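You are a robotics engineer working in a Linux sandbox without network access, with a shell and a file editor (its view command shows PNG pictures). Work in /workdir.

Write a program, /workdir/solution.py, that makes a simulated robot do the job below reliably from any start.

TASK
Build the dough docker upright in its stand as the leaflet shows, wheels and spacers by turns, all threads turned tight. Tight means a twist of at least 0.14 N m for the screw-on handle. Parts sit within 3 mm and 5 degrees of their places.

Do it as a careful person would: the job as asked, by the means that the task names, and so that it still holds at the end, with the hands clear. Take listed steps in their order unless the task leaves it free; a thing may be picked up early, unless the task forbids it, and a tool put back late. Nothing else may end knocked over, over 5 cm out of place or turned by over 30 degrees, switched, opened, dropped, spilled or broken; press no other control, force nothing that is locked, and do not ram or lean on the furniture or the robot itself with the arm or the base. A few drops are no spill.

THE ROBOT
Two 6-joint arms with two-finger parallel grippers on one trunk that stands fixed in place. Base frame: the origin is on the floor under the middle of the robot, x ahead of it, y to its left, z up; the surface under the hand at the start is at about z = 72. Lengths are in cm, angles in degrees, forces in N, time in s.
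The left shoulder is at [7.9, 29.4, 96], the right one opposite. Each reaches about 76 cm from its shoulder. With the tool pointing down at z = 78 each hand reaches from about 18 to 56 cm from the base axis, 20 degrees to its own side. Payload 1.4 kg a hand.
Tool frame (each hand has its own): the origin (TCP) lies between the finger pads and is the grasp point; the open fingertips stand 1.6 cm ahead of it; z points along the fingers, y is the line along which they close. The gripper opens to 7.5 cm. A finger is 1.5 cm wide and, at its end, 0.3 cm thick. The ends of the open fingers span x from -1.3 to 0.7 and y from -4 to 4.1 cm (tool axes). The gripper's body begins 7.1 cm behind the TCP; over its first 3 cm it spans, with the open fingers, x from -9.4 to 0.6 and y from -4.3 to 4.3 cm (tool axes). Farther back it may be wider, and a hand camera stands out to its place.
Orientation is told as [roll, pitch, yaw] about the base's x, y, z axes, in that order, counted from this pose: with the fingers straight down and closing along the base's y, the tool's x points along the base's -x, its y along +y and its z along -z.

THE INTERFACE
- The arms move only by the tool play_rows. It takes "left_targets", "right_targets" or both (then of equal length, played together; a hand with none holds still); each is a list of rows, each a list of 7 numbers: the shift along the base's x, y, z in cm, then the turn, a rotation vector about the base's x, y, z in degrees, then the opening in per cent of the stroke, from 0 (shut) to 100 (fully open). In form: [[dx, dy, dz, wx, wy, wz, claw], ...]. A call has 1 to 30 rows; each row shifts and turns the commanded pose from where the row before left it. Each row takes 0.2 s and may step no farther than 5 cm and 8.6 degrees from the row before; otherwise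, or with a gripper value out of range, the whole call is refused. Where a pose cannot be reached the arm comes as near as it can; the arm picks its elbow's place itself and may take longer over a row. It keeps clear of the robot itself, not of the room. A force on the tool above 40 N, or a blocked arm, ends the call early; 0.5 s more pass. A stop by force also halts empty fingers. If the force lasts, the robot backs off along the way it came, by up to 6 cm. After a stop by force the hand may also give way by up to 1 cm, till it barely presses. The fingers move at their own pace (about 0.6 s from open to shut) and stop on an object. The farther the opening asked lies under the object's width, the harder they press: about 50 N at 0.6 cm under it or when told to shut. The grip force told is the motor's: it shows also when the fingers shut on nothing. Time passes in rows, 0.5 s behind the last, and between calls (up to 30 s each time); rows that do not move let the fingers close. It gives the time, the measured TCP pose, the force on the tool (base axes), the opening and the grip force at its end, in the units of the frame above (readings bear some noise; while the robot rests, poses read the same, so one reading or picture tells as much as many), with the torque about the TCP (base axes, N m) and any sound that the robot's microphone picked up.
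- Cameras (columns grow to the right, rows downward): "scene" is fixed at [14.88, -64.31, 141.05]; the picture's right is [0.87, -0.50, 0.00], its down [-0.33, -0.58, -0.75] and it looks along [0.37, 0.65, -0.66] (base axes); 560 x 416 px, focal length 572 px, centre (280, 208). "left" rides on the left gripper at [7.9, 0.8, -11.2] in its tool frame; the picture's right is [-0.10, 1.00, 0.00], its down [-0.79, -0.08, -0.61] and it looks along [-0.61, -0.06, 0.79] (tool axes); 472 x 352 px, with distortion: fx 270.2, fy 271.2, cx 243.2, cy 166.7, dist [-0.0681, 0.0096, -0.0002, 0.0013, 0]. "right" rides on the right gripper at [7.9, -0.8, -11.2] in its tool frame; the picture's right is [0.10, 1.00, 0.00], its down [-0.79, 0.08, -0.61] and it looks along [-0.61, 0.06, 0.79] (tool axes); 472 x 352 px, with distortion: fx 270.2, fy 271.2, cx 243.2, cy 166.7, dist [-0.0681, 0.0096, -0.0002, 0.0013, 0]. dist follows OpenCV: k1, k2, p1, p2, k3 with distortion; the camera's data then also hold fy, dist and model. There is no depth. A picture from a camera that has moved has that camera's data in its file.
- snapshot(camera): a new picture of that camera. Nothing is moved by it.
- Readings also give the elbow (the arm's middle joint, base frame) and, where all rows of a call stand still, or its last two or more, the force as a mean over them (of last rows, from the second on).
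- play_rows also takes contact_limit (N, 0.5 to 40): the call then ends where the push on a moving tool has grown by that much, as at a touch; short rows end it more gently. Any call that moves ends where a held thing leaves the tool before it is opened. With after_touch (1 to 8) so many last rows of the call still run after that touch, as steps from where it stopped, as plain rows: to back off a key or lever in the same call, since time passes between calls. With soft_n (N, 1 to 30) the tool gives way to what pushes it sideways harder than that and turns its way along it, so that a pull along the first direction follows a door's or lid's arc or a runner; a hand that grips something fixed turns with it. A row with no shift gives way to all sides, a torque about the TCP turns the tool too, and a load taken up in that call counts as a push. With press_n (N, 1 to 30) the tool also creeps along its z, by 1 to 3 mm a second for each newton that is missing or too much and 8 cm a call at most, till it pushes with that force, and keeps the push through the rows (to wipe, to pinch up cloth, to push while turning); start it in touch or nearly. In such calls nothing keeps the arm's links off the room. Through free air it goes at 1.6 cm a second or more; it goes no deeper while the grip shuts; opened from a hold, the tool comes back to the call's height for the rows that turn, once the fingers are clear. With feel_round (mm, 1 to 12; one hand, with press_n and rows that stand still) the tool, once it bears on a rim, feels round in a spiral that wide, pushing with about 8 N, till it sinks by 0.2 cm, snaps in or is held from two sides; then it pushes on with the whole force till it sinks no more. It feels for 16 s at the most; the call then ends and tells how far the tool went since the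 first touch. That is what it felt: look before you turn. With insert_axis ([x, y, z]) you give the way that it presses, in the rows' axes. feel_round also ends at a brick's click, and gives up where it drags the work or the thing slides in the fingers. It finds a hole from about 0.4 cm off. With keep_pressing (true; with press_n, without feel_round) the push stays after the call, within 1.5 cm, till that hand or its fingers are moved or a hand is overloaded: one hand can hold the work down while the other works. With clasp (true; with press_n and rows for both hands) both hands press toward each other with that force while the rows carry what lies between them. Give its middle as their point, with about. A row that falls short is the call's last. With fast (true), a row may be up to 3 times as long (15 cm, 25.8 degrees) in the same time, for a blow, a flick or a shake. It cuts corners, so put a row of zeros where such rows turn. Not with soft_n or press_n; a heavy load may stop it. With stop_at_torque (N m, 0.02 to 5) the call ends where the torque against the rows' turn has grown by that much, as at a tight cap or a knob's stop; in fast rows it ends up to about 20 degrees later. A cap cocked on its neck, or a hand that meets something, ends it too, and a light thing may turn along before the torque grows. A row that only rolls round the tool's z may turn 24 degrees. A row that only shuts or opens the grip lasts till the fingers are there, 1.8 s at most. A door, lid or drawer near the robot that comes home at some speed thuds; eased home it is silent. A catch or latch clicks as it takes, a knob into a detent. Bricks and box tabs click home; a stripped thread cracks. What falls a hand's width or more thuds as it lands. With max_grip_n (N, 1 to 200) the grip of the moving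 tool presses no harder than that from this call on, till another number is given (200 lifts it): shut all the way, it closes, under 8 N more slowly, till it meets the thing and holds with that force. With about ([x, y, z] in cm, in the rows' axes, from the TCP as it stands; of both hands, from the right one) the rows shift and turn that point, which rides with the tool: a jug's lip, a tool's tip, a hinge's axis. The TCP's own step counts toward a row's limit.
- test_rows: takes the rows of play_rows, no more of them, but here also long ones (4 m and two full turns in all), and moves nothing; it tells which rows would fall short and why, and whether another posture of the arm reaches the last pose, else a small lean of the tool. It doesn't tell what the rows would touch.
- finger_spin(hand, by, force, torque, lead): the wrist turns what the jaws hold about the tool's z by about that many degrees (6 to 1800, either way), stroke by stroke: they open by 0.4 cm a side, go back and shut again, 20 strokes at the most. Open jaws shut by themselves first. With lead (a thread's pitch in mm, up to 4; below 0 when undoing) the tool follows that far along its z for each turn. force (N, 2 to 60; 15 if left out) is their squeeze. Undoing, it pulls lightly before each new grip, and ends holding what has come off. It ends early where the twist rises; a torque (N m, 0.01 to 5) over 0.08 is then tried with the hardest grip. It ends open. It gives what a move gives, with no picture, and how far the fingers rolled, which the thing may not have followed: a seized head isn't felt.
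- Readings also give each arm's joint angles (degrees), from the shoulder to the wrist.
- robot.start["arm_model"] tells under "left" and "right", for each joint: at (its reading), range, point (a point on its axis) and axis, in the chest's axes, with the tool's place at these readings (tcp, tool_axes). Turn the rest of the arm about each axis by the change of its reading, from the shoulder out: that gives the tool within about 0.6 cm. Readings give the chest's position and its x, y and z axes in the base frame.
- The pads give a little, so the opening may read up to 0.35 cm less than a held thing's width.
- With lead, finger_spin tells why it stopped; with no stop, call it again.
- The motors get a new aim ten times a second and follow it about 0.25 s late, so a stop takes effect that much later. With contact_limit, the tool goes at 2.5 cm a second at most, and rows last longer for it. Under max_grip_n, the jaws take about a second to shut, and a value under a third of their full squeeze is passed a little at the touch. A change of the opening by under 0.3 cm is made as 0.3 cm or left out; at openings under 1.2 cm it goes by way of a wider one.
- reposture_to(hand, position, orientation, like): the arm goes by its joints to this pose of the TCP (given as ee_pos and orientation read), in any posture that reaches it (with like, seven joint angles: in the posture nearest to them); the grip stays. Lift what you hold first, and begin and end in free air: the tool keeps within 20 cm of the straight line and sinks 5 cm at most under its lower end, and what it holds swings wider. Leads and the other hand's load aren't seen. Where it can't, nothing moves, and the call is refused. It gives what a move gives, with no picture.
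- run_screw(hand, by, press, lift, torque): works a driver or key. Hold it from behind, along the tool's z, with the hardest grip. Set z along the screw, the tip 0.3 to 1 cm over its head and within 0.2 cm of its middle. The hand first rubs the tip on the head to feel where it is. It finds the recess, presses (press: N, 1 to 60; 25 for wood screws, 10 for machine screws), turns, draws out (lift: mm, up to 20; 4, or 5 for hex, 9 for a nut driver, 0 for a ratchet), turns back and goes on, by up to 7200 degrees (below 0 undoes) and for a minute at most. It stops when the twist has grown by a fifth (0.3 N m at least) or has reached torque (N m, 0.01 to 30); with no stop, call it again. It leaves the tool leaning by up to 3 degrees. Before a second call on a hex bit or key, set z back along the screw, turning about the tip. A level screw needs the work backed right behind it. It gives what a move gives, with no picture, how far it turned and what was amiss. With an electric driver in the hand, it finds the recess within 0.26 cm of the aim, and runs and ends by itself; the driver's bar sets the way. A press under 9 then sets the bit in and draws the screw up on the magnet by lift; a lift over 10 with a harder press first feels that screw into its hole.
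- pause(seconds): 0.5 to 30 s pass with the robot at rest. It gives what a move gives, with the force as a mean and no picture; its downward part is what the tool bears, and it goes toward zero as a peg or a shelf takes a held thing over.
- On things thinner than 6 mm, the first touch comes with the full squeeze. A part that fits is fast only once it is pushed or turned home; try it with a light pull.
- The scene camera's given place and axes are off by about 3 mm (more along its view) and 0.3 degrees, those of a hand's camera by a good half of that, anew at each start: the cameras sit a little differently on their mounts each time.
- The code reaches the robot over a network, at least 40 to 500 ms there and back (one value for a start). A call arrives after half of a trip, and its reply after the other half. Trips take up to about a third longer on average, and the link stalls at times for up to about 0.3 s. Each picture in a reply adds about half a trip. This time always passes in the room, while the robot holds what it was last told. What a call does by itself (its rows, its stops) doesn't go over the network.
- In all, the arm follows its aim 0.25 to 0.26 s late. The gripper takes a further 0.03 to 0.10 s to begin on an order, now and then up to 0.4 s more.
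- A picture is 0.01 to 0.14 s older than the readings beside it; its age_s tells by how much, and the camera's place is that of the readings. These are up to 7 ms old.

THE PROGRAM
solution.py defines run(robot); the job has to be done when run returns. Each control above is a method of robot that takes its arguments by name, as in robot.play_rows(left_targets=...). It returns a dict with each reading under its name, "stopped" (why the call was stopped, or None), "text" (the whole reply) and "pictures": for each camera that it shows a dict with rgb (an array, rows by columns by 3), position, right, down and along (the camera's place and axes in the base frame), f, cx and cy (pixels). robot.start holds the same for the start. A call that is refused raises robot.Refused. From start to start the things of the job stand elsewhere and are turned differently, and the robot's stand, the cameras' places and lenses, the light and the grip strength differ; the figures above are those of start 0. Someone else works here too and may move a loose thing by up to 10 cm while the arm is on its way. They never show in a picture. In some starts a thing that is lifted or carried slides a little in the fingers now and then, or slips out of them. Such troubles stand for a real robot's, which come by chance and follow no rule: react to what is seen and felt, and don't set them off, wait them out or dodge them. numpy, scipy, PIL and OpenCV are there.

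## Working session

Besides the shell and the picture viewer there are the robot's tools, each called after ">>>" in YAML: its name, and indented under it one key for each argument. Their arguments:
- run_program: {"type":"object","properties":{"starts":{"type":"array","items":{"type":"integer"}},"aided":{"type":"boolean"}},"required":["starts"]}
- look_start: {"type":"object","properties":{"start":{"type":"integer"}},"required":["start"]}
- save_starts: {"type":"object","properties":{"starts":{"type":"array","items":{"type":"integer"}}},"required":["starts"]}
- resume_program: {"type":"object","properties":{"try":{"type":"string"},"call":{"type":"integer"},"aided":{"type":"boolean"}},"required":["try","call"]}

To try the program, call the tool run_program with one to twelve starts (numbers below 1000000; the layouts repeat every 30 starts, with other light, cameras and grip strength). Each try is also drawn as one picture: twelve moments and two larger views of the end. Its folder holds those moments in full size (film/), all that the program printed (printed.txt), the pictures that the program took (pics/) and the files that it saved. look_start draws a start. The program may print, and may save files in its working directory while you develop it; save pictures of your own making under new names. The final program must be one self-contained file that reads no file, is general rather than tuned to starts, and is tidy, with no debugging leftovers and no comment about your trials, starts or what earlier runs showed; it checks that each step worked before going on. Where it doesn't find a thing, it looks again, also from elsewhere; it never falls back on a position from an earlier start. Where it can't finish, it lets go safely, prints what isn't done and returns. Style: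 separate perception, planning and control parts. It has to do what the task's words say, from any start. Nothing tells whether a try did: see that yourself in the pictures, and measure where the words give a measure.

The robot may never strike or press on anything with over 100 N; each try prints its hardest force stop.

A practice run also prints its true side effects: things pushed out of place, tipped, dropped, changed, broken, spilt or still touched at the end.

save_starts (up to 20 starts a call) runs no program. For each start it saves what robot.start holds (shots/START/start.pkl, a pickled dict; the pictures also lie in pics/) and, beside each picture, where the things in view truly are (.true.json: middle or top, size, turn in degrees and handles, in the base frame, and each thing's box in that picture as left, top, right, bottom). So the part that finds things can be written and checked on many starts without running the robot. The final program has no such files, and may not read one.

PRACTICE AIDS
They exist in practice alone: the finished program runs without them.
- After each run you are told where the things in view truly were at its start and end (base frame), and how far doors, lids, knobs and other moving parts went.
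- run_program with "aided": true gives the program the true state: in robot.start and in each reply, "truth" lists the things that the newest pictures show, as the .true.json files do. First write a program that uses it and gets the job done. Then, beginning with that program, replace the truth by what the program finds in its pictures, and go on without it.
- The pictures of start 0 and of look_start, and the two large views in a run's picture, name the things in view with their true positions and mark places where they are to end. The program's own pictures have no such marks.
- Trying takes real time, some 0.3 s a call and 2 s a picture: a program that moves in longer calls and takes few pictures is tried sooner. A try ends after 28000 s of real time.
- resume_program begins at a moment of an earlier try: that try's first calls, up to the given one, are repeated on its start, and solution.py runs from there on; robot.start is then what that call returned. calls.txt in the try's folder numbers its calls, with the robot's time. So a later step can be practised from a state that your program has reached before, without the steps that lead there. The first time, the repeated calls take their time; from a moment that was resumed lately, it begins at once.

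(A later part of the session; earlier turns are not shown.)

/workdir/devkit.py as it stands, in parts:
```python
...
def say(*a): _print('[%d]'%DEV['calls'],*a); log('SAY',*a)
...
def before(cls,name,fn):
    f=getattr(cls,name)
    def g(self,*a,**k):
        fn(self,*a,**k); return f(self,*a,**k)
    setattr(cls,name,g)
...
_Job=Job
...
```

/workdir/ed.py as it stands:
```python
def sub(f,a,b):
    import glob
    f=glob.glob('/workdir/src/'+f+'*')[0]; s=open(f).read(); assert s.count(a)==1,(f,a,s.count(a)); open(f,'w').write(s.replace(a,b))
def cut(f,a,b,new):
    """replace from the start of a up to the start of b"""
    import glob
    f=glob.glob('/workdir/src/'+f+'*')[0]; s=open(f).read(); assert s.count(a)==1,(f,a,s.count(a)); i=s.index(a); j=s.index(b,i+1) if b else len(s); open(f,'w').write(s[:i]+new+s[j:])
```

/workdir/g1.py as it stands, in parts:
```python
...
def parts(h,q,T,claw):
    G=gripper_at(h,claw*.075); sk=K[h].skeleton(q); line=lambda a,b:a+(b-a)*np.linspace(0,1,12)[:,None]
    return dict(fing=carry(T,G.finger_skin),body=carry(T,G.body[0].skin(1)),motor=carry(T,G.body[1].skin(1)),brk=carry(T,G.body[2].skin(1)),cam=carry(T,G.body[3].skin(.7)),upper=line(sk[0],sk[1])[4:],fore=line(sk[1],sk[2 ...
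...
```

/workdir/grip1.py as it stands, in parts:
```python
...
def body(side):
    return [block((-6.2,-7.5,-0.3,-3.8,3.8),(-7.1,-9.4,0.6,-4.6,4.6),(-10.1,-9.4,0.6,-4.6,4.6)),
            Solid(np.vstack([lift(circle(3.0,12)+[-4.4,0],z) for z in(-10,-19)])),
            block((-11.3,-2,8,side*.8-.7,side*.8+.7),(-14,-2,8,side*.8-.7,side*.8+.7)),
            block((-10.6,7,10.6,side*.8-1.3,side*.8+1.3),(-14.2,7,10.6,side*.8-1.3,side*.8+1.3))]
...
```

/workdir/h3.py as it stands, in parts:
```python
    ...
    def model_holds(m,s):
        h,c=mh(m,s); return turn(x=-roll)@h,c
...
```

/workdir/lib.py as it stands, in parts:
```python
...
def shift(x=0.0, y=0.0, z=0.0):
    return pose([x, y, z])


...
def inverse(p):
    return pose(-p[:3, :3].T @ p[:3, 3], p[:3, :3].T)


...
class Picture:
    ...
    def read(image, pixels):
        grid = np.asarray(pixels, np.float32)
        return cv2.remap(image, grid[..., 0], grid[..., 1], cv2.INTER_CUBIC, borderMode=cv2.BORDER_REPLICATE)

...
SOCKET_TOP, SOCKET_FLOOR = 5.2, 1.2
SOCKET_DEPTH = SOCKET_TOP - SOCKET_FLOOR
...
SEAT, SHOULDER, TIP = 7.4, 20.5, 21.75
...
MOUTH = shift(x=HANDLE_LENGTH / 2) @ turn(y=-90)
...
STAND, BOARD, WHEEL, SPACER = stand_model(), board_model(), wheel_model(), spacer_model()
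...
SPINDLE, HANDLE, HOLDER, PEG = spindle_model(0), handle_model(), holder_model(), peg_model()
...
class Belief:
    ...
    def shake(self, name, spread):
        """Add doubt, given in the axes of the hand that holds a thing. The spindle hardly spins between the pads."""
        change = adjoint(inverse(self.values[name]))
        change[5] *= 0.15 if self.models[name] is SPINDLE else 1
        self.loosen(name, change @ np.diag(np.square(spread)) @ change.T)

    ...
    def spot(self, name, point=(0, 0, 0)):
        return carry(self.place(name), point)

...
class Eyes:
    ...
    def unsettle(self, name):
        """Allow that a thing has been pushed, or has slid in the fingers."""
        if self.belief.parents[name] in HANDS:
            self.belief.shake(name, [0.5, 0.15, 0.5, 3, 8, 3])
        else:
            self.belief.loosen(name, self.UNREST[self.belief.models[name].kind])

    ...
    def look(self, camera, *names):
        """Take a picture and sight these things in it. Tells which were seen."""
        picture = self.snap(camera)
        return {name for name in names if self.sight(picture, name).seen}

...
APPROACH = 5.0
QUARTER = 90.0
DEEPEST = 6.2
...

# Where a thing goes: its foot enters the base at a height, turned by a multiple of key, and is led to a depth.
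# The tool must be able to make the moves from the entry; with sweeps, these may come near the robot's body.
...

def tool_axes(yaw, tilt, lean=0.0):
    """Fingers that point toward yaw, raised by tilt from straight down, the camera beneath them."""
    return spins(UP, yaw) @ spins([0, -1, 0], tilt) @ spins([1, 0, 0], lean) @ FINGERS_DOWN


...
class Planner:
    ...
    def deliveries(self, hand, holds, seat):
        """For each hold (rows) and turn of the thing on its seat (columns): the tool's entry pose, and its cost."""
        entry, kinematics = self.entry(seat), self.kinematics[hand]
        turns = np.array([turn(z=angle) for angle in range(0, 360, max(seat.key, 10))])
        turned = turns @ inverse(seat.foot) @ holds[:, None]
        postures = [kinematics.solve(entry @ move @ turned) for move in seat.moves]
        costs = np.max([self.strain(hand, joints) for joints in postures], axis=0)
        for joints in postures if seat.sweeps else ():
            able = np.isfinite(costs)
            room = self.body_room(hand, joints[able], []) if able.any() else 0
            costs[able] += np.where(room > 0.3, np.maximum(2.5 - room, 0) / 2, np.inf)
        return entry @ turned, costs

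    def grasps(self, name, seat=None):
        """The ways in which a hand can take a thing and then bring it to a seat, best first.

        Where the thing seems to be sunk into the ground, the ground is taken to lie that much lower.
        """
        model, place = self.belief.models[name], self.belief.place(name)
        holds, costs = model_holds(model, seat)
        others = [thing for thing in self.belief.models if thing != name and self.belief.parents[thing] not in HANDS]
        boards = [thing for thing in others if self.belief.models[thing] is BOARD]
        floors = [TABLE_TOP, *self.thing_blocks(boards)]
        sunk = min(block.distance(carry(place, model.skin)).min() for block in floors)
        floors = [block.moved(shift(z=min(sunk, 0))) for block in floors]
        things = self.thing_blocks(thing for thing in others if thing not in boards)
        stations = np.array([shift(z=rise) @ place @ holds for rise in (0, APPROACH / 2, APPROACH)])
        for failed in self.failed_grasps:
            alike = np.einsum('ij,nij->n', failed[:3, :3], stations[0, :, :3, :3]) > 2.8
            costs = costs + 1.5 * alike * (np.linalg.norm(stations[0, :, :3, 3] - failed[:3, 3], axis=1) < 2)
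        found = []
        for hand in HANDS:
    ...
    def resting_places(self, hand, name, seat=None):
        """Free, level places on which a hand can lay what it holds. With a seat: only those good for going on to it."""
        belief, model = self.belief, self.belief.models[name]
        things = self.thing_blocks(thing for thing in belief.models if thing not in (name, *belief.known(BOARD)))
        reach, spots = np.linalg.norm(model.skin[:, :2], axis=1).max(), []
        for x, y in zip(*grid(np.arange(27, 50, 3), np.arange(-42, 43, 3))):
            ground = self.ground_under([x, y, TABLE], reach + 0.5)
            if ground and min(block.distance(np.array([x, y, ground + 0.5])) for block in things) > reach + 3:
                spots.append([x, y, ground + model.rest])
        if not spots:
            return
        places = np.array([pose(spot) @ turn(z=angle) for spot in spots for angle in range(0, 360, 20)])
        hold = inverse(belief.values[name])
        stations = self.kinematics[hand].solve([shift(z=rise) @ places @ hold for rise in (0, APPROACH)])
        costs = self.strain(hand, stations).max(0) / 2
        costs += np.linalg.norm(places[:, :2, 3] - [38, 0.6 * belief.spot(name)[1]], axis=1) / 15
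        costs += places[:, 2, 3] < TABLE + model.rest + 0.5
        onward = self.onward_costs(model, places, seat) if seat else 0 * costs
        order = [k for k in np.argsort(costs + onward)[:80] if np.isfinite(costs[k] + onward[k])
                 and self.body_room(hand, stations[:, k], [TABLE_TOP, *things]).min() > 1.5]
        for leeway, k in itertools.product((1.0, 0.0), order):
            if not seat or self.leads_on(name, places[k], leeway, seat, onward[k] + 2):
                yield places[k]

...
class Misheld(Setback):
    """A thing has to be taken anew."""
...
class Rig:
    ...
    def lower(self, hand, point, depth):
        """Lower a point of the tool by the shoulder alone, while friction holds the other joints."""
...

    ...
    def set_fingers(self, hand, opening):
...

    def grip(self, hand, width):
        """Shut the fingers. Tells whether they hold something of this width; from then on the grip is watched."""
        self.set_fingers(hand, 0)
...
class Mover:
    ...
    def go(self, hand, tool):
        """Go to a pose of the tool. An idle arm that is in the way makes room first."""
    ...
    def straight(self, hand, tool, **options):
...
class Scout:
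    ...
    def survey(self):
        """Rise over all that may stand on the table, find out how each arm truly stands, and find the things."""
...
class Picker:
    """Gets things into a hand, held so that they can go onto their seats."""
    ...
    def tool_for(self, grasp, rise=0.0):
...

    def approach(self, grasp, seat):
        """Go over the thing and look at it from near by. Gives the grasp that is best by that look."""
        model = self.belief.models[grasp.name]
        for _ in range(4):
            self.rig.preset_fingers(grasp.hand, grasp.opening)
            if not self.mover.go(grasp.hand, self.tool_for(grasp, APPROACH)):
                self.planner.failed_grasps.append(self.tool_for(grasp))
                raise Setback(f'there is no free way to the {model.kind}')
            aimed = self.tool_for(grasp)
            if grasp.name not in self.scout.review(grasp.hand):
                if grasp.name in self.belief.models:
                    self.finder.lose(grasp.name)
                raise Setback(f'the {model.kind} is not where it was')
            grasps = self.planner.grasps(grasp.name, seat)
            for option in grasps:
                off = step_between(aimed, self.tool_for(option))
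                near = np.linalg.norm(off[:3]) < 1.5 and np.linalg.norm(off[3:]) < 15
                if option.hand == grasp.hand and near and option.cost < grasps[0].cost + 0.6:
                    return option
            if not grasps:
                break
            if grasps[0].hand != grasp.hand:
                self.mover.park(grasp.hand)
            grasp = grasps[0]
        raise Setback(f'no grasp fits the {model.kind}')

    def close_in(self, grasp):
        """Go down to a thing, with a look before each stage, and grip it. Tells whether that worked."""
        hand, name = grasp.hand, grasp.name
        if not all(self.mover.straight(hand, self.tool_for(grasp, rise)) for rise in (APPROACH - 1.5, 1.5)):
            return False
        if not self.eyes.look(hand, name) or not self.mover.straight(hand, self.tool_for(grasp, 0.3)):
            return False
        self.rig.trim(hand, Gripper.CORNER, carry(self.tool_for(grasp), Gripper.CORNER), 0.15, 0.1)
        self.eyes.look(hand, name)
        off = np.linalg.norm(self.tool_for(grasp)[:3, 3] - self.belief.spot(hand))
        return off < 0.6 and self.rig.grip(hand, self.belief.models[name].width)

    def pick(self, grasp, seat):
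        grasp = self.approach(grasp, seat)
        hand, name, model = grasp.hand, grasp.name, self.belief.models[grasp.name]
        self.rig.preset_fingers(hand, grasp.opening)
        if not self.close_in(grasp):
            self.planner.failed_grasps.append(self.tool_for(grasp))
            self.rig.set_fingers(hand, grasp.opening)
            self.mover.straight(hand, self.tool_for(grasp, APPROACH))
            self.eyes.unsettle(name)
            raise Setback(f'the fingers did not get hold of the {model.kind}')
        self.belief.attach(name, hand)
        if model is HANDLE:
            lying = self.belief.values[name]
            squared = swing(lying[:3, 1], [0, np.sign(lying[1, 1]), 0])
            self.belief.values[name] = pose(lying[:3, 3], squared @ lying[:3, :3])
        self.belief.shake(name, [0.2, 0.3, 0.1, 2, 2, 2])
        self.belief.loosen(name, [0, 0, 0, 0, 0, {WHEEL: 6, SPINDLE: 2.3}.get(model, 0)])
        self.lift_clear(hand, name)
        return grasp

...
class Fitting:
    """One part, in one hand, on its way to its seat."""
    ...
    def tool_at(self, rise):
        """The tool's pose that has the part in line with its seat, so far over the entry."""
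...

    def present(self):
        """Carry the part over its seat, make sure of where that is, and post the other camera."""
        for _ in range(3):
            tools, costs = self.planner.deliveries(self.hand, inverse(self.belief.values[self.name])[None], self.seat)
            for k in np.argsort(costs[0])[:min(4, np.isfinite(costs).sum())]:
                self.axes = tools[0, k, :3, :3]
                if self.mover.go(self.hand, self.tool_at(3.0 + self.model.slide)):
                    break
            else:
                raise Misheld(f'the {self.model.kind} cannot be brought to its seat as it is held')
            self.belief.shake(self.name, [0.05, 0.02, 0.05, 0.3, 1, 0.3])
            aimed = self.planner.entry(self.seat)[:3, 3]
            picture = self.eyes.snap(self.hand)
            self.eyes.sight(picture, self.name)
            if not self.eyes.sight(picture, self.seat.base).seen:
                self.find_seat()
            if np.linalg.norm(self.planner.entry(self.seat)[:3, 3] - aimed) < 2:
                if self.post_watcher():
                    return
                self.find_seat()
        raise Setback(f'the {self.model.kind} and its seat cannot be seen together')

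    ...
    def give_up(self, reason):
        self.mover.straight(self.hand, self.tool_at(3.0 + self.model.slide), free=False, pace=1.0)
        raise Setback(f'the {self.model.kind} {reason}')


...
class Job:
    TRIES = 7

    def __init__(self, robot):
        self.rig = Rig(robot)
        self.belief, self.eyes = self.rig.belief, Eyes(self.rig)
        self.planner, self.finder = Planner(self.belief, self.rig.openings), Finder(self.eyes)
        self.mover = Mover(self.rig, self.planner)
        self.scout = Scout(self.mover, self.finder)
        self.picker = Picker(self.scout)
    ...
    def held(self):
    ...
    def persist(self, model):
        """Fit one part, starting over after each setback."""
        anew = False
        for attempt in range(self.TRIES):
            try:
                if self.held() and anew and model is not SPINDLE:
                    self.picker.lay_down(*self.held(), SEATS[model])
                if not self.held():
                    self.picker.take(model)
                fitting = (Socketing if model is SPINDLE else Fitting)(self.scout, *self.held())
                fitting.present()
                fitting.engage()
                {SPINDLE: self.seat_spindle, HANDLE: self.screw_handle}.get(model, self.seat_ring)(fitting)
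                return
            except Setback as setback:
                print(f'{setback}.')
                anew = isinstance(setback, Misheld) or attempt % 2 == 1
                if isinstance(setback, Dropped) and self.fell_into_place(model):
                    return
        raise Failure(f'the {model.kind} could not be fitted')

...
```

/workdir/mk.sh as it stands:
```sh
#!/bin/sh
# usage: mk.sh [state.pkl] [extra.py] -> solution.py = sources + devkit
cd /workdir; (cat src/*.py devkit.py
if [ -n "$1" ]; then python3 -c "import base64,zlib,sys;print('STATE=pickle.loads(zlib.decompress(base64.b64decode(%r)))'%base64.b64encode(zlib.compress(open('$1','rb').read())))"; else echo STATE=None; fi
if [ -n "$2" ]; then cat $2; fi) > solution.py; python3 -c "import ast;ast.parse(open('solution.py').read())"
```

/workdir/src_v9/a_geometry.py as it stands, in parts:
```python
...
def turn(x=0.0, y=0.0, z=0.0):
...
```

```bash
cd /workdir && awk '$1>=565' runs/033_start319/log.txt | grep "SAY\|find handle.*ok" | cut -c1-120 | head -8; python3 - <<'E'
from ed import *
sub('h_',"if seat else 0 * costs","if seat else np.zeros(len(places))")
sub('h_',"""        Where the thing seems to be sunk into the ground, the ground is taken to lie that much lower.
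        \"\"\"
        model, place = self.belief.models[name], self.belief.place(name)
        holds, costs = model_holds(model, seat)
""","""        Where the thing seems to be sunk into the ground, the ground is taken to lie that much lower.
        The handle's roll does not count, as the fingers will square it.
        \"\"\"
        model, place = self.belief.models[name], self.belief.place(name)
        holds, costs = model_holds(model, seat)
        if model is HANDLE:
            holds = turn(x=-np.degrees(np.arctan2(place[2, 1], place[2, 2]))) @ holds
""")
E
grep -n "def turn" -A6 src/a_geometry.py; grep -h "go straight" runs/032_*/log.txt | wc -l; cat > lat.py <<'E'
import glob,re,numpy as np
# offset of the thing from the fingers at the look 1.5 cm over it: miss of the move plus the look's nudge
R=[]
for f in glob.glob('runs/03[02]*/log.txt'):
    L=open(f).read().split('\n')
    for i,l in enumerate(L):
        if ' PICK ' in l:
            S=L[i:i+90]; ks=[k for k,s in enumerate(S) if 'go straight' in s][:2]
            if len(ks)<2 or ks[1]!=ks[0]+1 or ' see ' not in S[ks[1]+1]: continue
            miss=np.array(re.findall(r'\[(.*?)\]',S[ks[1]])[1].split(),float); nud=np.array(re.findall(r'\[(.*?)\]',S[ks[1]+1])[0].split(),float)
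            R.append((np.linalg.norm(miss[:2]),np.linalg.norm(nud[:2]),miss[2],l.split()[3]))
A=np.array([r[:3] for r in R]); print(len(A)); print(np.percentile(A,[1,50,90,97,99,100],axis=0)); print(sorted([(round(r[0]+r[1],2),r[3]) for r in R])[-12:])
E
python3 lat.py
```

```text
 568  979.3    find handle [ 56.5  -12.25  74.6 ] 0.81 ok
 570  986.4 SAY no grasp fits the handle.
 573  998.4 SAY no grasp fits the handle.
 573  998.4 SAY no hand can get at the handle.
 573  998.4 SAY Stopped: the handle could not be fitted.
 574 1005.1 SAY Not done. Still to fit: handle
 574 1005.1 SAY END t 1005.1 cpu 173
43:def turn(x=0.0, y=0.0, z=0.0):
44-    return pose(axes=rotation([x, y, z]))
45-
46-
47-def shift(x=0.0, y=0.0, z=0.0):
48-    return pose([x, y, z])
49-
1132
290
[[ 0.01        0.01414214 -0.1899    ]
 [ 0.10049876  0.13       -0.01      ]
 [ 0.18609122  0.23194827  0.1       ]
 [ 0.25661715  0.27379209  0.1533    ]
 [ 0.34176015  0.3663142   0.2499    ]
 [ 0.36345564  3.04770405  0.38      ]]
[(np.float64(0.44), 'wheel'), (np.float64(0.45), 'spacer'), (np.float64(0.45), 'wheel'), (np.float64(0.49), 'spindle'), (np.float64(0.5), 'spacer'), (np.float64(0.52), 'handle'), (np.float64(0.54), 'wheel'), (np.float64(0.55), 'spacer'), (np.float64(0.58), 'spacer'), (np.float64(0.62), 'spacer'), (np.float64(0.62), 'wheel'), (np.float64(3.16), 'spacer')]
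```

```bash
cd /workdir && python3 - <<'E'
from ed import *
sub('l_',"""        if not self.eyes.look(hand, name) or not self.mover.straight(hand, self.tool_for(grasp, 0.3)):
            return False
""","""        if not self.eyes.look(hand, name) or np.linalg.norm(self.way_to(grasp)[:2]) > 0.9:
            return False
        if not self.mover.straight(hand, self.tool_for(grasp, 0.3)):
            return False
""")
sub('l_',"""        off = np.linalg.norm(self.tool_for(grasp)[:3, 3] - self.belief.spot(hand))
        return off < 0.6 and self.rig.grip(hand, self.belief.models[name].width)
""","""        return np.linalg.norm(self.way_to(grasp)) < 0.6 and self.rig.grip(hand, self.belief.models[name].width)
""")
sub('l_',"""    def approach(self, grasp, seat):""","""    def way_to(self, grasp):
        return self.tool_for(grasp)[:3, 3] - self.belief.spot(grasp.hand)

    def approach(self, grasp, seat):""")
sub('l_',"""            self.mover.straight(hand, self.tool_for(grasp, APPROACH))
            self.eyes.unsettle(name)""","""            self.mover.rise(hand, self.way_to(grasp)[2] + APPROACH)
            self.eyes.unsettle(name)""")
cut('h_',"# Where a thing goes","def tool_axes",'''# Where a thing goes: it is carried to rise over the entry, which lies at a height on the base. There its foot goes in,
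# turned by a multiple of key, and is led to a depth. The tool must be able to make the moves from the entry; with
# sweeps, these may come near the robot's body. The other hand's camera watches from a distance, looking down by dip.
Seat = collections.namedtuple('Seat', 'base entry rise foot key depth moves sweeps distance dip')


def ring_seat(ring):
    return Seat('spindle', TIP, rise=3.0, foot=shift(z=-ring.height / 2), key=1, depth=DEEPEST,
                moves=[shift(z=-DEEPEST - 0.6)], sweeps=False, distance=19, dip=10)


SEATS = {WHEEL: ring_seat(WHEEL), SPACER: ring_seat(SPACER),
         SPINDLE: Seat('stand', SOCKET_TOP, rise=3.0 + SPINDLE.slide, foot=np.eye(4), key=90, depth=SOCKET_DEPTH,
                       moves=[shift(z=-SOCKET_DEPTH)], sweeps=False, distance=22, dip=20),
         HANDLE: Seat('spindle', TIP, rise=3.0, foot=MOUTH, key=1, depth=1.0,
                      moves=[turn(z=-QUARTER / 2), turn(z=-QUARTER - 5)], sweeps=True, distance=19, dip=10)}


''')
sub('h_',"for move in seat.moves]","for move in (shift(z=seat.rise + 0.5), *seat.moves)]")
cut('m_',"    def present(self):","            self.belief.shake(self.name, [0.05",'''    def carry_over(self):
        """Carry the part over its seat; if the arm can, so high that the part may still slide in the fingers."""
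        hold = inverse(self.belief.values[self.name])
        for rise in sorted({self.seat.rise, self.seat.rise - self.model.slide}, reverse=True):
            tools, costs = self.planner.deliveries(self.hand, hold[None], self.seat._replace(rise=rise))
            for k in np.argsort(costs[0])[:min(4, np.isfinite(costs).sum())]:
                self.axes = tools[0, k, :3, :3]
                if self.mover.go(self.hand, self.tool_at(rise)):
                    return
        raise Misheld(f'the {self.model.kind} cannot be brought to its seat as it is held')

    def present(self):
        """Hold the part over its seat, make sure of where that is, and post the other camera."""
        for _ in range(3):
            self.carry_over()
''')
sub('m_',"self.tool_at(3.0 + self.model.slide), free=False","self.tool_at(self.seat.rise), free=False")
sub('n_',"TRIES = 7","TRIES = 9")
sub('n_','''        """Fit one part, starting over after each setback."""
        anew = False
        for attempt in range(self.TRIES):
            try:
                if self.held() and anew and model is not SPINDLE:
''','''        """Fit one part, starting over after each setback and now and then with a new grip."""
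        anew, patience = False, 4 if model is SPINDLE else 2
        for attempt in range(1, self.TRIES + 1):
            try:
                if self.held() and anew:
''')
sub('n_',"or attempt % 2 == 1","or attempt % patience == 0")
E
awk 'length>120' src/*.py; cat > x5.py <<'E'
# practice only: let the spindle slide or drop, and stop after it stands
JOB=[]; DONE=set()
MODE={}
before(_Job,'persist',lambda self,m:JOB.append(self))
def let_slip(rig,hand,mover,rise):
    w=rig.openings[hand]; g=rig.grips.get(hand)
    rig.set_fingers(hand,w+1.2); mover.rise(hand,rise); rig.set_fingers(hand,0); rig.grips[hand]=g
_lift=Picker.lift_clear
def lift_clear(self,hand,name):
    if name=='spindle' and 'a' not in DONE:
        DONE.add('a'); k=int(abs(self.belief.spot(name)[0])*100)%3; k=PICKMODE if PICKMODE is not None else k; MODE['k']=k
        say('TEST mode',k); let_slip(self.rig,hand,self.mover,[2.5,4.3,7.5][k])
    return _lift(self,hand,name)
Picker.lift_clear=lift_clear
PICKMODE=None
_co=Fitting.carry_over
def carry_over(self):
    if self.name=='spindle' and MODE.get('k')==1 and 'b' not in DONE:
        DONE.add('b'); raise Misheld('TEST misheld')
    return _co(self)
Fitting.carry_over=carry_over
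def build(self):
    self.scout.survey()
    for _ in range(2):
        self.persist(self.parts[0]); self.finder.wanted[self.parts.pop(0)]-=1
_Job.build=build
E
./mk.sh "" x5.py
```

```text
(no output)
```

>>> run_program:
  starts: [325,328,329,349,333,336,341,344]
  aided: true

```text
start 325: the program ran to its end; ended at 218 s after 148 calls; force stops 0; side effects: none; picture: runs/034_start325/film.png
truly, at the start (base frame, cm): docker stand middle [42.8, 6.0, 74.6], turned 5.0 degrees; docker spindle middle [43.0, -33.0, 83.9], turned -89.0 degrees; spiked wheel middle [28.1, 19.7, 73.5], turned 14.0 degrees; red spacer middle [51.8, -33.9, 73.5], turned -149.0 degrees; spiked wheel middle [28.2, 35.5, 73.9], turned 2.0 degrees; red spacer middle [35.8, -12.8, 73.5], turned -71.0 degrees; spiked wheel middle [56.2, 37.8, 73.6], turned 69.0 degrees; red spacer middle [28.3, -29.1, 73.5], turned 19.0 degrees; spiked wheel middle [37.4, 33.4, 73.9], turned 144.0 degrees; red spacer middle [47.3, -31.2, 73.5], turned -79.0 degrees; spiked wheel middle [42.3, 21.1, 73.9], turned 1.0 degrees; screw-on handle middle [28.8, -15.3, 74.2], turned 158.0 degrees; docker parts board middle [40.9, -26.0, 73.7], turned -89.0 degrees; spiked wheel board middle [39.1, 34.2, 72.5], turned -92.0 degrees
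truly, at the end (base frame, cm): docker stand middle [42.8, 6.0, 74.6], turned 5.0 degrees; docker spindle middle [42.8, 6.0, 84.1], turned 4.0 degrees; spiked wheel middle [28.1, 19.7, 73.5], turned 14.0 degrees; red spacer middle [51.8, -33.9, 73.5], turned -149.0 degrees; spiked wheel middle [28.2, 35.5, 73.9], turned 2.0 degrees; red spacer middle [35.8, -12.8, 73.5], turned -71.0 degrees; spiked wheel middle [56.2, 37.8, 73.6], turned 69.0 degrees; red spacer middle [28.3, -29.1, 73.5], turned 19.0 degrees; spiked wheel middle [37.4, 33.4, 73.9], turned 144.0 degrees; red spacer middle [47.3, -31.2, 73.5], turned -79.0 degrees; spiked wheel middle [42.8, 6.0, 81.5], turned -15.0 degrees; screw-on handle middle [28.7, -15.3, 74.2], turned 154.0 degrees; spiked wheel board middle [39.1, 34.2, 72.5], turned -92.0 degrees; docker parts board middle [40.9, -26.0, 73.7], turned -89.0 degrees; red towel middle [44.9, 60.2, 74.2], its own corners [[40.6, 49.7, 74.6], [53.8, 53.7, 72.3], [45.9, 56.4, 78.0], [35.0, 71.0, 72.3]], 19% lying open
[40] TEST mode 0
[148] Not done. Still to fit: spacer, wheel, spacer, wheel, spacer, wheel, spacer, wheel, handle
[148] END t 217.5 cpu 36

start 328: the program ran to its end; ended at 237 s after 154 calls; force stops 0; side effects: none; picture: runs/034_start328/film.png
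truly, at the start (base frame, cm): docker stand middle [35.1, 2.3, 74.6], turned -89.0 degrees; docker spindle middle [36.7, -33.6, 83.9], turned -87.0 degrees; spiked wheel middle [30.2, 20.3, 73.9], turned -116.0 degrees; red spacer middle [45.1, -37.0, 73.5], turned 55.0 degrees; spiked wheel middle [28.6, 34.2, 73.9], turned -173.0 degrees; red spacer middle [33.6, -16.5, 73.5], turned 86.0 degrees; spiked wheel middle [50.4, 37.4, 73.9], turned -60.0 degrees; red spacer middle [22.8, -26.4, 73.5], turned 101.0 degrees; spiked wheel middle [42.6, 30.7, 73.9], turned -46.0 degrees; red spacer middle [49.9, -29.7, 73.5], turned 143.0 degrees; spiked wheel middle [40.9, 18.9, 73.9], turned -178.0 degrees; screw-on handle middle [37.1, -28.8, 74.2], turned 157.0 degrees; spiked wheel board middle [39.2, 28.6, 72.5], turned -88.0 degrees; docker parts board middle [34.3, -26.7, 73.7], turned -87.0 degrees; docker leaflet middle [67.6, -10.3, 85.3], turned -84.0 degrees
truly, at the end (base frame, cm): docker stand middle [35.1, 2.3, 74.6], turned -89.0 degrees; docker spindle middle [35.1, 2.3, 84.1], turned 1.0 degrees; spiked wheel middle [30.2, 20.3, 73.9], turned -116.0 degrees; red spacer middle [45.1, -37.0, 73.5], turned 55.0 degrees; spiked wheel middle [28.6, 34.2, 73.9], turned -173.0 degrees; red spacer middle [33.6, -16.5, 73.5], turned 86.0 degrees; spiked wheel middle [50.4, 37.4, 73.9], turned -60.0 degrees; red spacer middle [22.8, -26.4, 73.5], turned 101.0 degrees; spiked wheel middle [42.6, 30.7, 73.9], turned -46.0 degrees; red spacer middle [49.9, -29.7, 73.5], turned 143.0 degrees; spiked wheel middle [35.1, 2.2, 81.5], turned 160.0 degrees; screw-on handle middle [37.1, -28.8, 74.2], turned 152.0 degrees; docker parts board middle [34.3, -26.7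, 73.7], turned -87.0 degrees; spiked wheel board middle [39.2, 28.6, 72.5], turned -88.0 degrees; red towel middle [39.9, 55.2, 74.2], its own corners [[35.6, 44.7, 74.6], [48.8, 48.7, 72.3], [40.9, 51.4, 78.0], [30.0, 66.0, 72.3]], 19% lying open
[39] TEST mode 2
[43] a part slipped out of the right hand.
[154] Not done. Still to fit: spacer, wheel, spacer, wheel, spacer, wheel, spacer, wheel, handle
[154] END t 236.6 cpu 53

start 329: the program ran to its end; ended at 422 s after 203 calls; force stops 0; side effects: none; picture: runs/034_start329/film.png
truly, at the start (base frame, cm): docker stand middle [48.1, 2.3, 74.6], turned -130.0 degrees; docker spindle middle [44.9, -37.7, 83.9], turned -94.0 degrees; spiked wheel middle [42.5, 17.5, 73.9], turned 108.0 degrees; red spacer middle [48.9, -38.1, 73.5], turned 167.0 degrees; spiked wheel middle [35.8, 30.4, 73.9], turned 20.0 degrees; red spacer middle [42.7, -16.3, 73.1], turned -122.0 degrees; spiked wheel middle [59.6, 35.5, 73.9], turned 33.0 degrees; red spacer middle [32.0, -30.4, 73.5], turned -11.0 degrees; spiked wheel middle [47.6, 27.6, 73.9], turned 98.0 degrees; red spacer middle [55.6, -35.4, 73.5], turned -94.0 degrees; spiked wheel middle [52.9, 17.9, 73.9], turned 7.0 degrees; screw-on handle middle [34.1, -35.2, 74.2], turned -32.0 degrees; spiked wheel board middle [45.5, 29.0, 72.5], turned -90.0 degrees; red towel middle [49.9, 55.2, 74.2], its own corners [[45.6, 44.7, 74.6], [58.8, 48.7, 72.3], [50.9, 51.4, 78.0], [40.0, 65.9, 72.3]], 19% lying open; docker parts board middle [43.4, -30.5, 73.7], turned -94.0 degrees
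truly, at the end (base frame, cm): docker stand middle [48.1, 2.3, 74.6], turned -130.0 degrees; docker spindle middle [48.1, 2.3, 84.1], turned -40.0 degrees; spiked wheel middle [42.5, 17.5, 73.9], turned 108.0 degrees; red spacer middle [45.0, -35.1, 73.5], turned 157.0 degrees; spiked wheel middle [35.8, 30.4, 73.9], turned 20.0 degrees; red spacer middle [43.2, -12.1, 72.5], turned -127.0 degrees; spiked wheel middle [48.1, 2.3, 81.5], turned -11.0 degrees; red spacer middle [29.8, -24.4, 73.5], turned -22.0 degrees; spiked wheel middle [47.6, 27.6, 73.9], turned 98.0 degrees; red spacer middle [52.1, -33.7, 73.5], turned -105.0 degrees; spiked wheel middle [52.9, 17.9, 73.9], turned 7.0 degrees; screw-on handle middle [31.0, -29.5, 74.2], turned -40.0 degrees; docker parts board middle [41.0, -26.7, 73.7], turned -105.0 degrees; spiked wheel board middle [45.5, 29.0, 72.5], turned -90.0 degrees; red towel middle [49.9, 55.2, 74.2], its own corners [[45.6, 44.7, 74.6], [58.8, 48.7, 72.3], [50.9, 51.4, 78.0], [40.0, 65.9, 72.3]], 19% lying open
[42] TEST mode 2
[46] a part slipped out of the right hand.
[108] no spindle was found.
[203] Not done. Still to fit: spacer, wheel, spacer, wheel, spacer, wheel, spacer, wheel, handle
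[203] END t 422.0 cpu 91

start 349: the program ran to its end; ended at 181 s after 133 calls; force stops 0; side effects: none; picture: runs/034_start349/film.png
truly, at the start (base frame, cm): docker stand middle [42.9, 4.3, 74.6], turned 43.0 degrees; docker spindle middle [40.8, -30.1, 83.9], turned -87.0 degrees; spiked wheel middle [30.7, 21.7, 73.9], turned -6.0 degrees; red spacer middle [51.5, -33.0, 73.5], turned -87.0 degrees; spiked wheel middle [31.3, 36.1, 73.9], turned -40.0 degrees; red spacer middle [36.1, -10.0, 73.5], turned -119.0 degrees; spiked wheel middle [51.5, 41.9, 73.9], turned 167.0 degrees; red spacer middle [33.1, -26.1, 73.5], turned -110.0 degrees; spiked wheel middle [43.2, 35.9, 73.9], turned -29.0 degrees; red spacer middle [46.7, -30.2, 73.5], turned -178.0 degrees; spiked wheel middle [42.9, 23.6, 73.9], turned -34.0 degrees; screw-on handle middle [50.9, -13.0, 74.2], turned 123.0 degrees; docker parts board middle [38.5, -23.2, 73.7], turned -87.0 degrees; spiked wheel board middle [39.4, 31.7, 72.5], turned -90.0 degrees; docker leaflet middle [74.0, -17.4, 85.3], turned -92.0 degrees
truly, at the end (base frame, cm): docker stand middle [42.9, 4.3, 74.6], turned 43.0 degrees; docker spindle middle [42.9, 4.3, 84.1], turned -48.0 degrees; spiked wheel middle [30.7, 21.7, 73.9], turned -6.0 degrees; red spacer middle [51.5, -33.0, 73.5], turned -87.0 degrees; spiked wheel middle [31.3, 36.1, 73.9], turned -40.0 degrees; red spacer middle [36.1, -10.0, 73.5], turned -119.0 degrees; spiked wheel middle [42.9, 4.3, 81.5], turned 115.0 degrees; red spacer middle [33.1, -26.1, 73.5], turned -110.0 degrees; spiked wheel middle [43.2, 35.9, 73.9], turned -29.0 degrees; red spacer middle [46.7, -30.2, 73.5], turned -178.0 degrees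; spiked wheel middle [42.9, 23.6, 73.9], turned -34.0 degrees; screw-on handle middle [50.9, -13.0, 74.2], turned 121.0 degrees; spiked wheel board middle [39.4, 31.7, 72.5], turned -90.0 degrees; docker parts board middle [38.5, -23.2, 73.7], turned -87.0 degrees; red towel middle [44.9, 60.2, 74.2], its own corners [[40.6, 49.7, 74.6], [53.8, 53.7, 72.3], [45.9, 56.4, 78.0], [35.0, 71.0, 72.3]], 19% lying open
[39] TEST mode 1
[46] TEST misheld.
[133] Not done. Still to fit: spacer, wheel, spacer, wheel, spacer, wheel, spacer, wheel, handle
[133] END t 180.7 cpu 41

start 333: the program ran to its end; ended at 225 s after 138 calls; force stops 0; side effects: none; picture: runs/034_start333/film.png
truly, at the start (base frame, cm): docker stand middle [37.9, -0.2, 74.6], turned 177.0 degrees; docker spindle middle [34.7, -33.6, 83.9], turned -89.0 degrees; spiked wheel middle [28.9, 14.2, 73.5], turned 105.0 degrees; red spacer middle [40.7, -36.7, 73.5], turned 33.0 degrees; spiked wheel middle [27.3, 29.8, 73.9], turned -152.0 degrees; red spacer middle [28.7, -20.8, 73.5], turned -165.0 degrees; spiked wheel middle [48.4, 33.4, 73.9], turned -92.0 degrees; red spacer middle [21.1, -27.4, 73.5], turned 56.0 degrees; spiked wheel middle [40.5, 31.3, 73.9], turned -147.0 degrees; red spacer middle [43.7, -29.1, 73.5], turned 74.0 degrees; spiked wheel middle [37.7, 18.4, 73.9], turned 37.0 degrees; screw-on handle middle [45.0, -16.7, 74.2], turned -65.0 degrees; docker parts board middle [32.6, -26.7, 73.7], turned -89.0 degrees; spiked wheel board middle [35.5, 29.0, 72.5], turned -90.0 degrees; docker leaflet middle [64.6, -20.7, 85.3], turned -92.0 degrees
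truly, at the end (base frame, cm): docker stand middle [37.9, -0.2, 74.6], turned 177.0 degrees; docker spindle middle [37.9, -0.1, 84.1], turned -3.0 degrees; spiked wheel middle [28.9, 14.2, 73.5], turned 105.0 degrees; red spacer middle [40.7, -36.7, 73.5], turned 33.0 degrees; spiked wheel middle [27.3, 29.8, 73.9], turned -152.0 degrees; red spacer middle [28.7, -20.8, 73.5], turned -165.0 degrees; spiked wheel middle [37.8, -0.1, 81.5], turned -141.0 degrees; red spacer middle [21.1, -27.4, 73.5], turned 56.0 degrees; spiked wheel middle [40.5, 31.3, 73.9], turned -147.0 degrees; red spacer middle [43.7, -29.1, 73.5], turned 74.0 degrees; spiked wheel middle [37.7, 18.4, 73.9], turned 37.0 degrees; screw-on handle middle [45.0, -16.7, 74.2], turned -64.0 degrees; docker parts board middle [32.6, -26.7, 73.7], turned -89.0 degrees; spiked wheel board middle [35.5, 29.0, 72.5], turned -90.0 degrees; red towel middle [39.9, 55.2, 74.2], its own corners [[35.6, 44.7, 74.6], [48.8, 48.7, 72.3], [40.9, 51.4, 78.0], [30.0, 66.0, 72.3]], 19% lying open; docker leaflet middle [64.6, -20.7, 85.3], turned -92.0 degrees
[39] TEST mode 2
[43] a part slipped out of the right hand.
[138] Not done. Still to fit: spacer, wheel, spacer, wheel, spacer, wheel, spacer, wheel, handle
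[138] END t 225.2 cpu 44

start 336: the program ran to its end; ended at 215 s after 140 calls; force stops 0; side effects: none; picture: runs/034_start336/film.png
truly, at the start (base frame, cm): docker stand middle [32.4, -11.3, 74.6], turned -62.0 degrees; docker spindle middle [36.4, -48.0, 83.9], turned -84.0 degrees; spiked wheel middle [25.4, 8.7, 73.9], turned 50.0 degrees; red spacer middle [47.9, -47.9, 73.5], turned -63.0 degrees; spiked wheel middle [28.5, 17.6, 73.9], turned 94.0 degrees; red spacer middle [21.1, -32.6, 73.5], turned -19.0 degrees; spiked wheel middle [46.1, 26.1, 73.9], turned -58.0 degrees; red spacer middle [25.2, -38.6, 73.5], turned -93.0 degrees; spiked wheel middle [37.6, 21.4, 73.9], turned -159.0 degrees; red spacer middle [45.8, -40.0, 73.5], turned -36.0 degrees; spiked wheel middle [44.1, 8.0, 73.9], turned 48.0 degrees; screw-on handle middle [36.5, -29.6, 74.2], turned -90.0 degrees; docker parts board middle [33.7, -41.2, 73.7], turned -84.0 degrees; spiked wheel board middle [35.2, 16.9, 72.5], turned -86.0 degrees; docker leaflet middle [65.2, -29.2, 85.3], turned -98.0 degrees
truly, at the end (base frame, cm): docker stand middle [32.4, -11.3, 74.6], turned -62.0 degrees; docker spindle middle [32.4, -11.3, 84.1], turned 27.0 degrees; spiked wheel middle [25.4, 8.7, 73.9], turned 50.0 degrees; red spacer middle [47.9, -47.9, 73.5], turned -63.0 degrees; spiked wheel middle [28.5, 17.6, 73.9], turned 94.0 degrees; red spacer middle [21.1, -32.6, 73.5], turned -19.0 degrees; spiked wheel middle [46.1, 26.1, 73.9], turned -58.0 degrees; red spacer middle [25.2, -38.6, 73.5], turned -93.0 degrees; spiked wheel middle [32.5, -11.3, 81.5], turned 160.0 degrees; red spacer middle [45.8, -40.0, 73.5], turned -36.0 degrees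; spiked wheel middle [44.1, 8.0, 73.9], turned 48.0 degrees; screw-on handle middle [36.5, -29.6, 74.2], turned -103.0 degrees; docker parts board middle [33.7, -41.2, 73.7], turned -84.0 degrees; red towel middle [39.9, 45.2, 74.2], its own corners [[35.6, 34.7, 74.6], [48.7, 38.7, 72.3], [40.9, 41.4, 78.0], [30.0, 56.0, 72.3]], 19% lying open; spiked wheel board middle [35.2, 16.9, 72.5], turned -86.0 degrees; docker leaflet middle [65.2, -29.2, 85.3], turned -98.0 degrees
[39] TEST mode 2
[43] a part slipped out of the right hand.
[140] Not done. Still to fit: spacer, wheel, spacer, wheel, spacer, wheel, spacer, wheel, handle
[140] END t 215.4 cpu 41

start 341: the program ran to its end; ended at 204 s after 114 calls; force stops 0; side effects: none; picture: runs/034_start341/film.png
truly, at the start (base frame, cm): docker stand middle [30.1, 9.6, 74.6], turned -119.0 degrees; docker spindle middle [34.7, -25.5, 83.9], turned -92.0 degrees; spiked wheel middle [29.5, 25.9, 73.9], turned 56.0 degrees; red spacer middle [45.1, -29.3, 73.5], turned -92.0 degrees; spiked wheel middle [28.5, 40.9, 73.9], turned 37.0 degrees; spiked wheel middle [50.0, 45.5, 73.9], turned -59.0 degrees; spiked wheel middle [40.5, 42.2, 73.9], turned 7.0 degrees; red spacer middle [45.3, -22.8, 73.5], turned -92.0 degrees; spiked wheel middle [40.6, 31.9, 73.9], turned 174.0 degrees; screw-on handle middle [41.1, -26.0, 74.2], turned 62.0 degrees; docker parts board middle [32.9, -18.4, 73.7], turned -92.0 degrees; spiked wheel board middle [38.9, 36.4, 72.5], turned -87.0 degrees; docker leaflet middle [63.8, -5.6, 85.3], turned -96.0 degrees
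truly, at the end (base frame, cm): docker stand middle [30.1, 9.6, 74.6], turned -119.0 degrees; docker spindle middle [30.0, 9.6, 84.1], turned -28.0 degrees; spiked wheel middle [29.5, 25.9, 73.9], turned 56.0 degrees; red spacer middle [45.1, -29.3, 73.5], turned -92.0 degrees; spiked wheel middle [28.5, 40.9, 73.9], turned 37.0 degrees; red spacer middle [25.6, -6.9, 73.5], turned -26.0 degrees; spiked wheel middle [50.0, 45.5, 73.9], turned -59.0 degrees; red spacer middle [26.8, -18.6, 73.5], turned 138.0 degrees; spiked wheel middle [40.5, 42.2, 73.9], turned 7.0 degrees; red spacer middle [45.3, -22.8, 73.5], turned -92.0 degrees; spiked wheel middle [30.1, 9.6, 81.5], turned 120.0 degrees; screw-on handle middle [41.1, -26.0, 74.2], turned 66.0 degrees; spiked wheel board middle [38.9, 36.4, 72.5], turned -87.0 degrees; docker parts board middle [32.9, -18.4, 73.7], turned -92.0 degrees; red towel middle [39.9, 65.2, 74.2], its own corners [[35.6, 54.7, 74.6], [48.8, 58.7, 72.3], [40.9, 61.4, 78.0], [30.0, 76.0, 72.3]], 19% lying open
[38] TEST mode 0
[114] Not done. Still to fit: spacer, wheel, spacer, wheel, spacer, wheel, spacer, wheel, handle
[114] END t 203.4 cpu 40

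start 344: the program ran to its end; ended at 214 s after 140 calls; force stops 0; side effects: none; picture: runs/034_start344/film.png
truly, at the start (base frame, cm): docker stand middle [35.7, -5.8, 74.6], turned -177.0 degrees; docker spindle middle [36.9, -35.5, 83.9], turned -90.0 degrees; spiked wheel middle [26.9, 14.4, 73.5], turned 104.0 degrees; red spacer middle [45.1, -39.0, 73.5], turned 176.0 degrees; spiked wheel middle [25.5, 29.9, 73.9], turned 51.0 degrees; red spacer middle [22.2, -16.6, 73.5], turned 108.0 degrees; spiked wheel middle [52.5, 39.5, 73.6], turned -94.0 degrees; red spacer middle [26.5, -28.5, 73.5], turned 4.0 degrees; spiked wheel middle [35.6, 31.1, 73.9], turned -167.0 degrees; red spacer middle [48.3, -31.0, 73.5], turned 14.0 degrees; spiked wheel middle [45.0, 21.1, 73.9], turned 169.0 degrees; screw-on handle middle [30.9, -29.7, 74.2], turned 129.0 degrees; docker parts board middle [34.9, -28.5, 73.7], turned -90.0 degrees; docker leaflet middle [67.0, -19.9, 85.3], turned -96.0 degrees; spiked wheel board middle [35.5, 29.0, 72.5], turned -90.0 degrees
truly, at the end (base frame, cm): docker stand middle [35.7, -5.8, 74.6], turned -177.0 degrees; docker spindle middle [35.8, -5.8, 84.1], turned -88.0 degrees; spiked wheel middle [26.9, 14.4, 73.5], turned 104.0 degrees; red spacer middle [45.1, -39.0, 73.5], turned 176.0 degrees; spiked wheel middle [25.5, 29.9, 73.9], turned 51.0 degrees; red spacer middle [22.2, -16.6, 73.5], turned 108.0 degrees; spiked wheel middle [52.5, 39.5, 73.6], turned -94.0 degrees; red spacer middle [26.5, -28.5, 73.5], turned 4.0 degrees; spiked wheel middle [35.6, 31.1, 73.9], turned -167.0 degrees; red spacer middle [48.3, -31.0, 73.5], turned 14.0 degrees; spiked wheel middle [35.8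, -5.8, 81.5], turned 130.0 degrees; screw-on handle middle [30.9, -29.7, 74.2], turned 127.0 degrees; docker parts board middle [34.9, -28.5, 73.7], turned -90.0 degrees; spiked wheel board middle [35.5, 29.0, 72.5], turned -90.0 degrees; red towel middle [39.9, 55.2, 74.2], its own corners [[35.6, 44.7, 74.6], [48.8, 48.7, 72.3], [40.9, 51.4, 78.0], [30.0, 66.0, 72.3]], 19% lying open; docker leaflet middle [67.0, -19.9, 85.3], turned -96.0 degrees
[41] TEST mode 0
[140] Not done. Still to fit: spacer, wheel, spacer, wheel, spacer, wheel, spacer, wheel, handle
[140] END t 213.5 cpu 45
```

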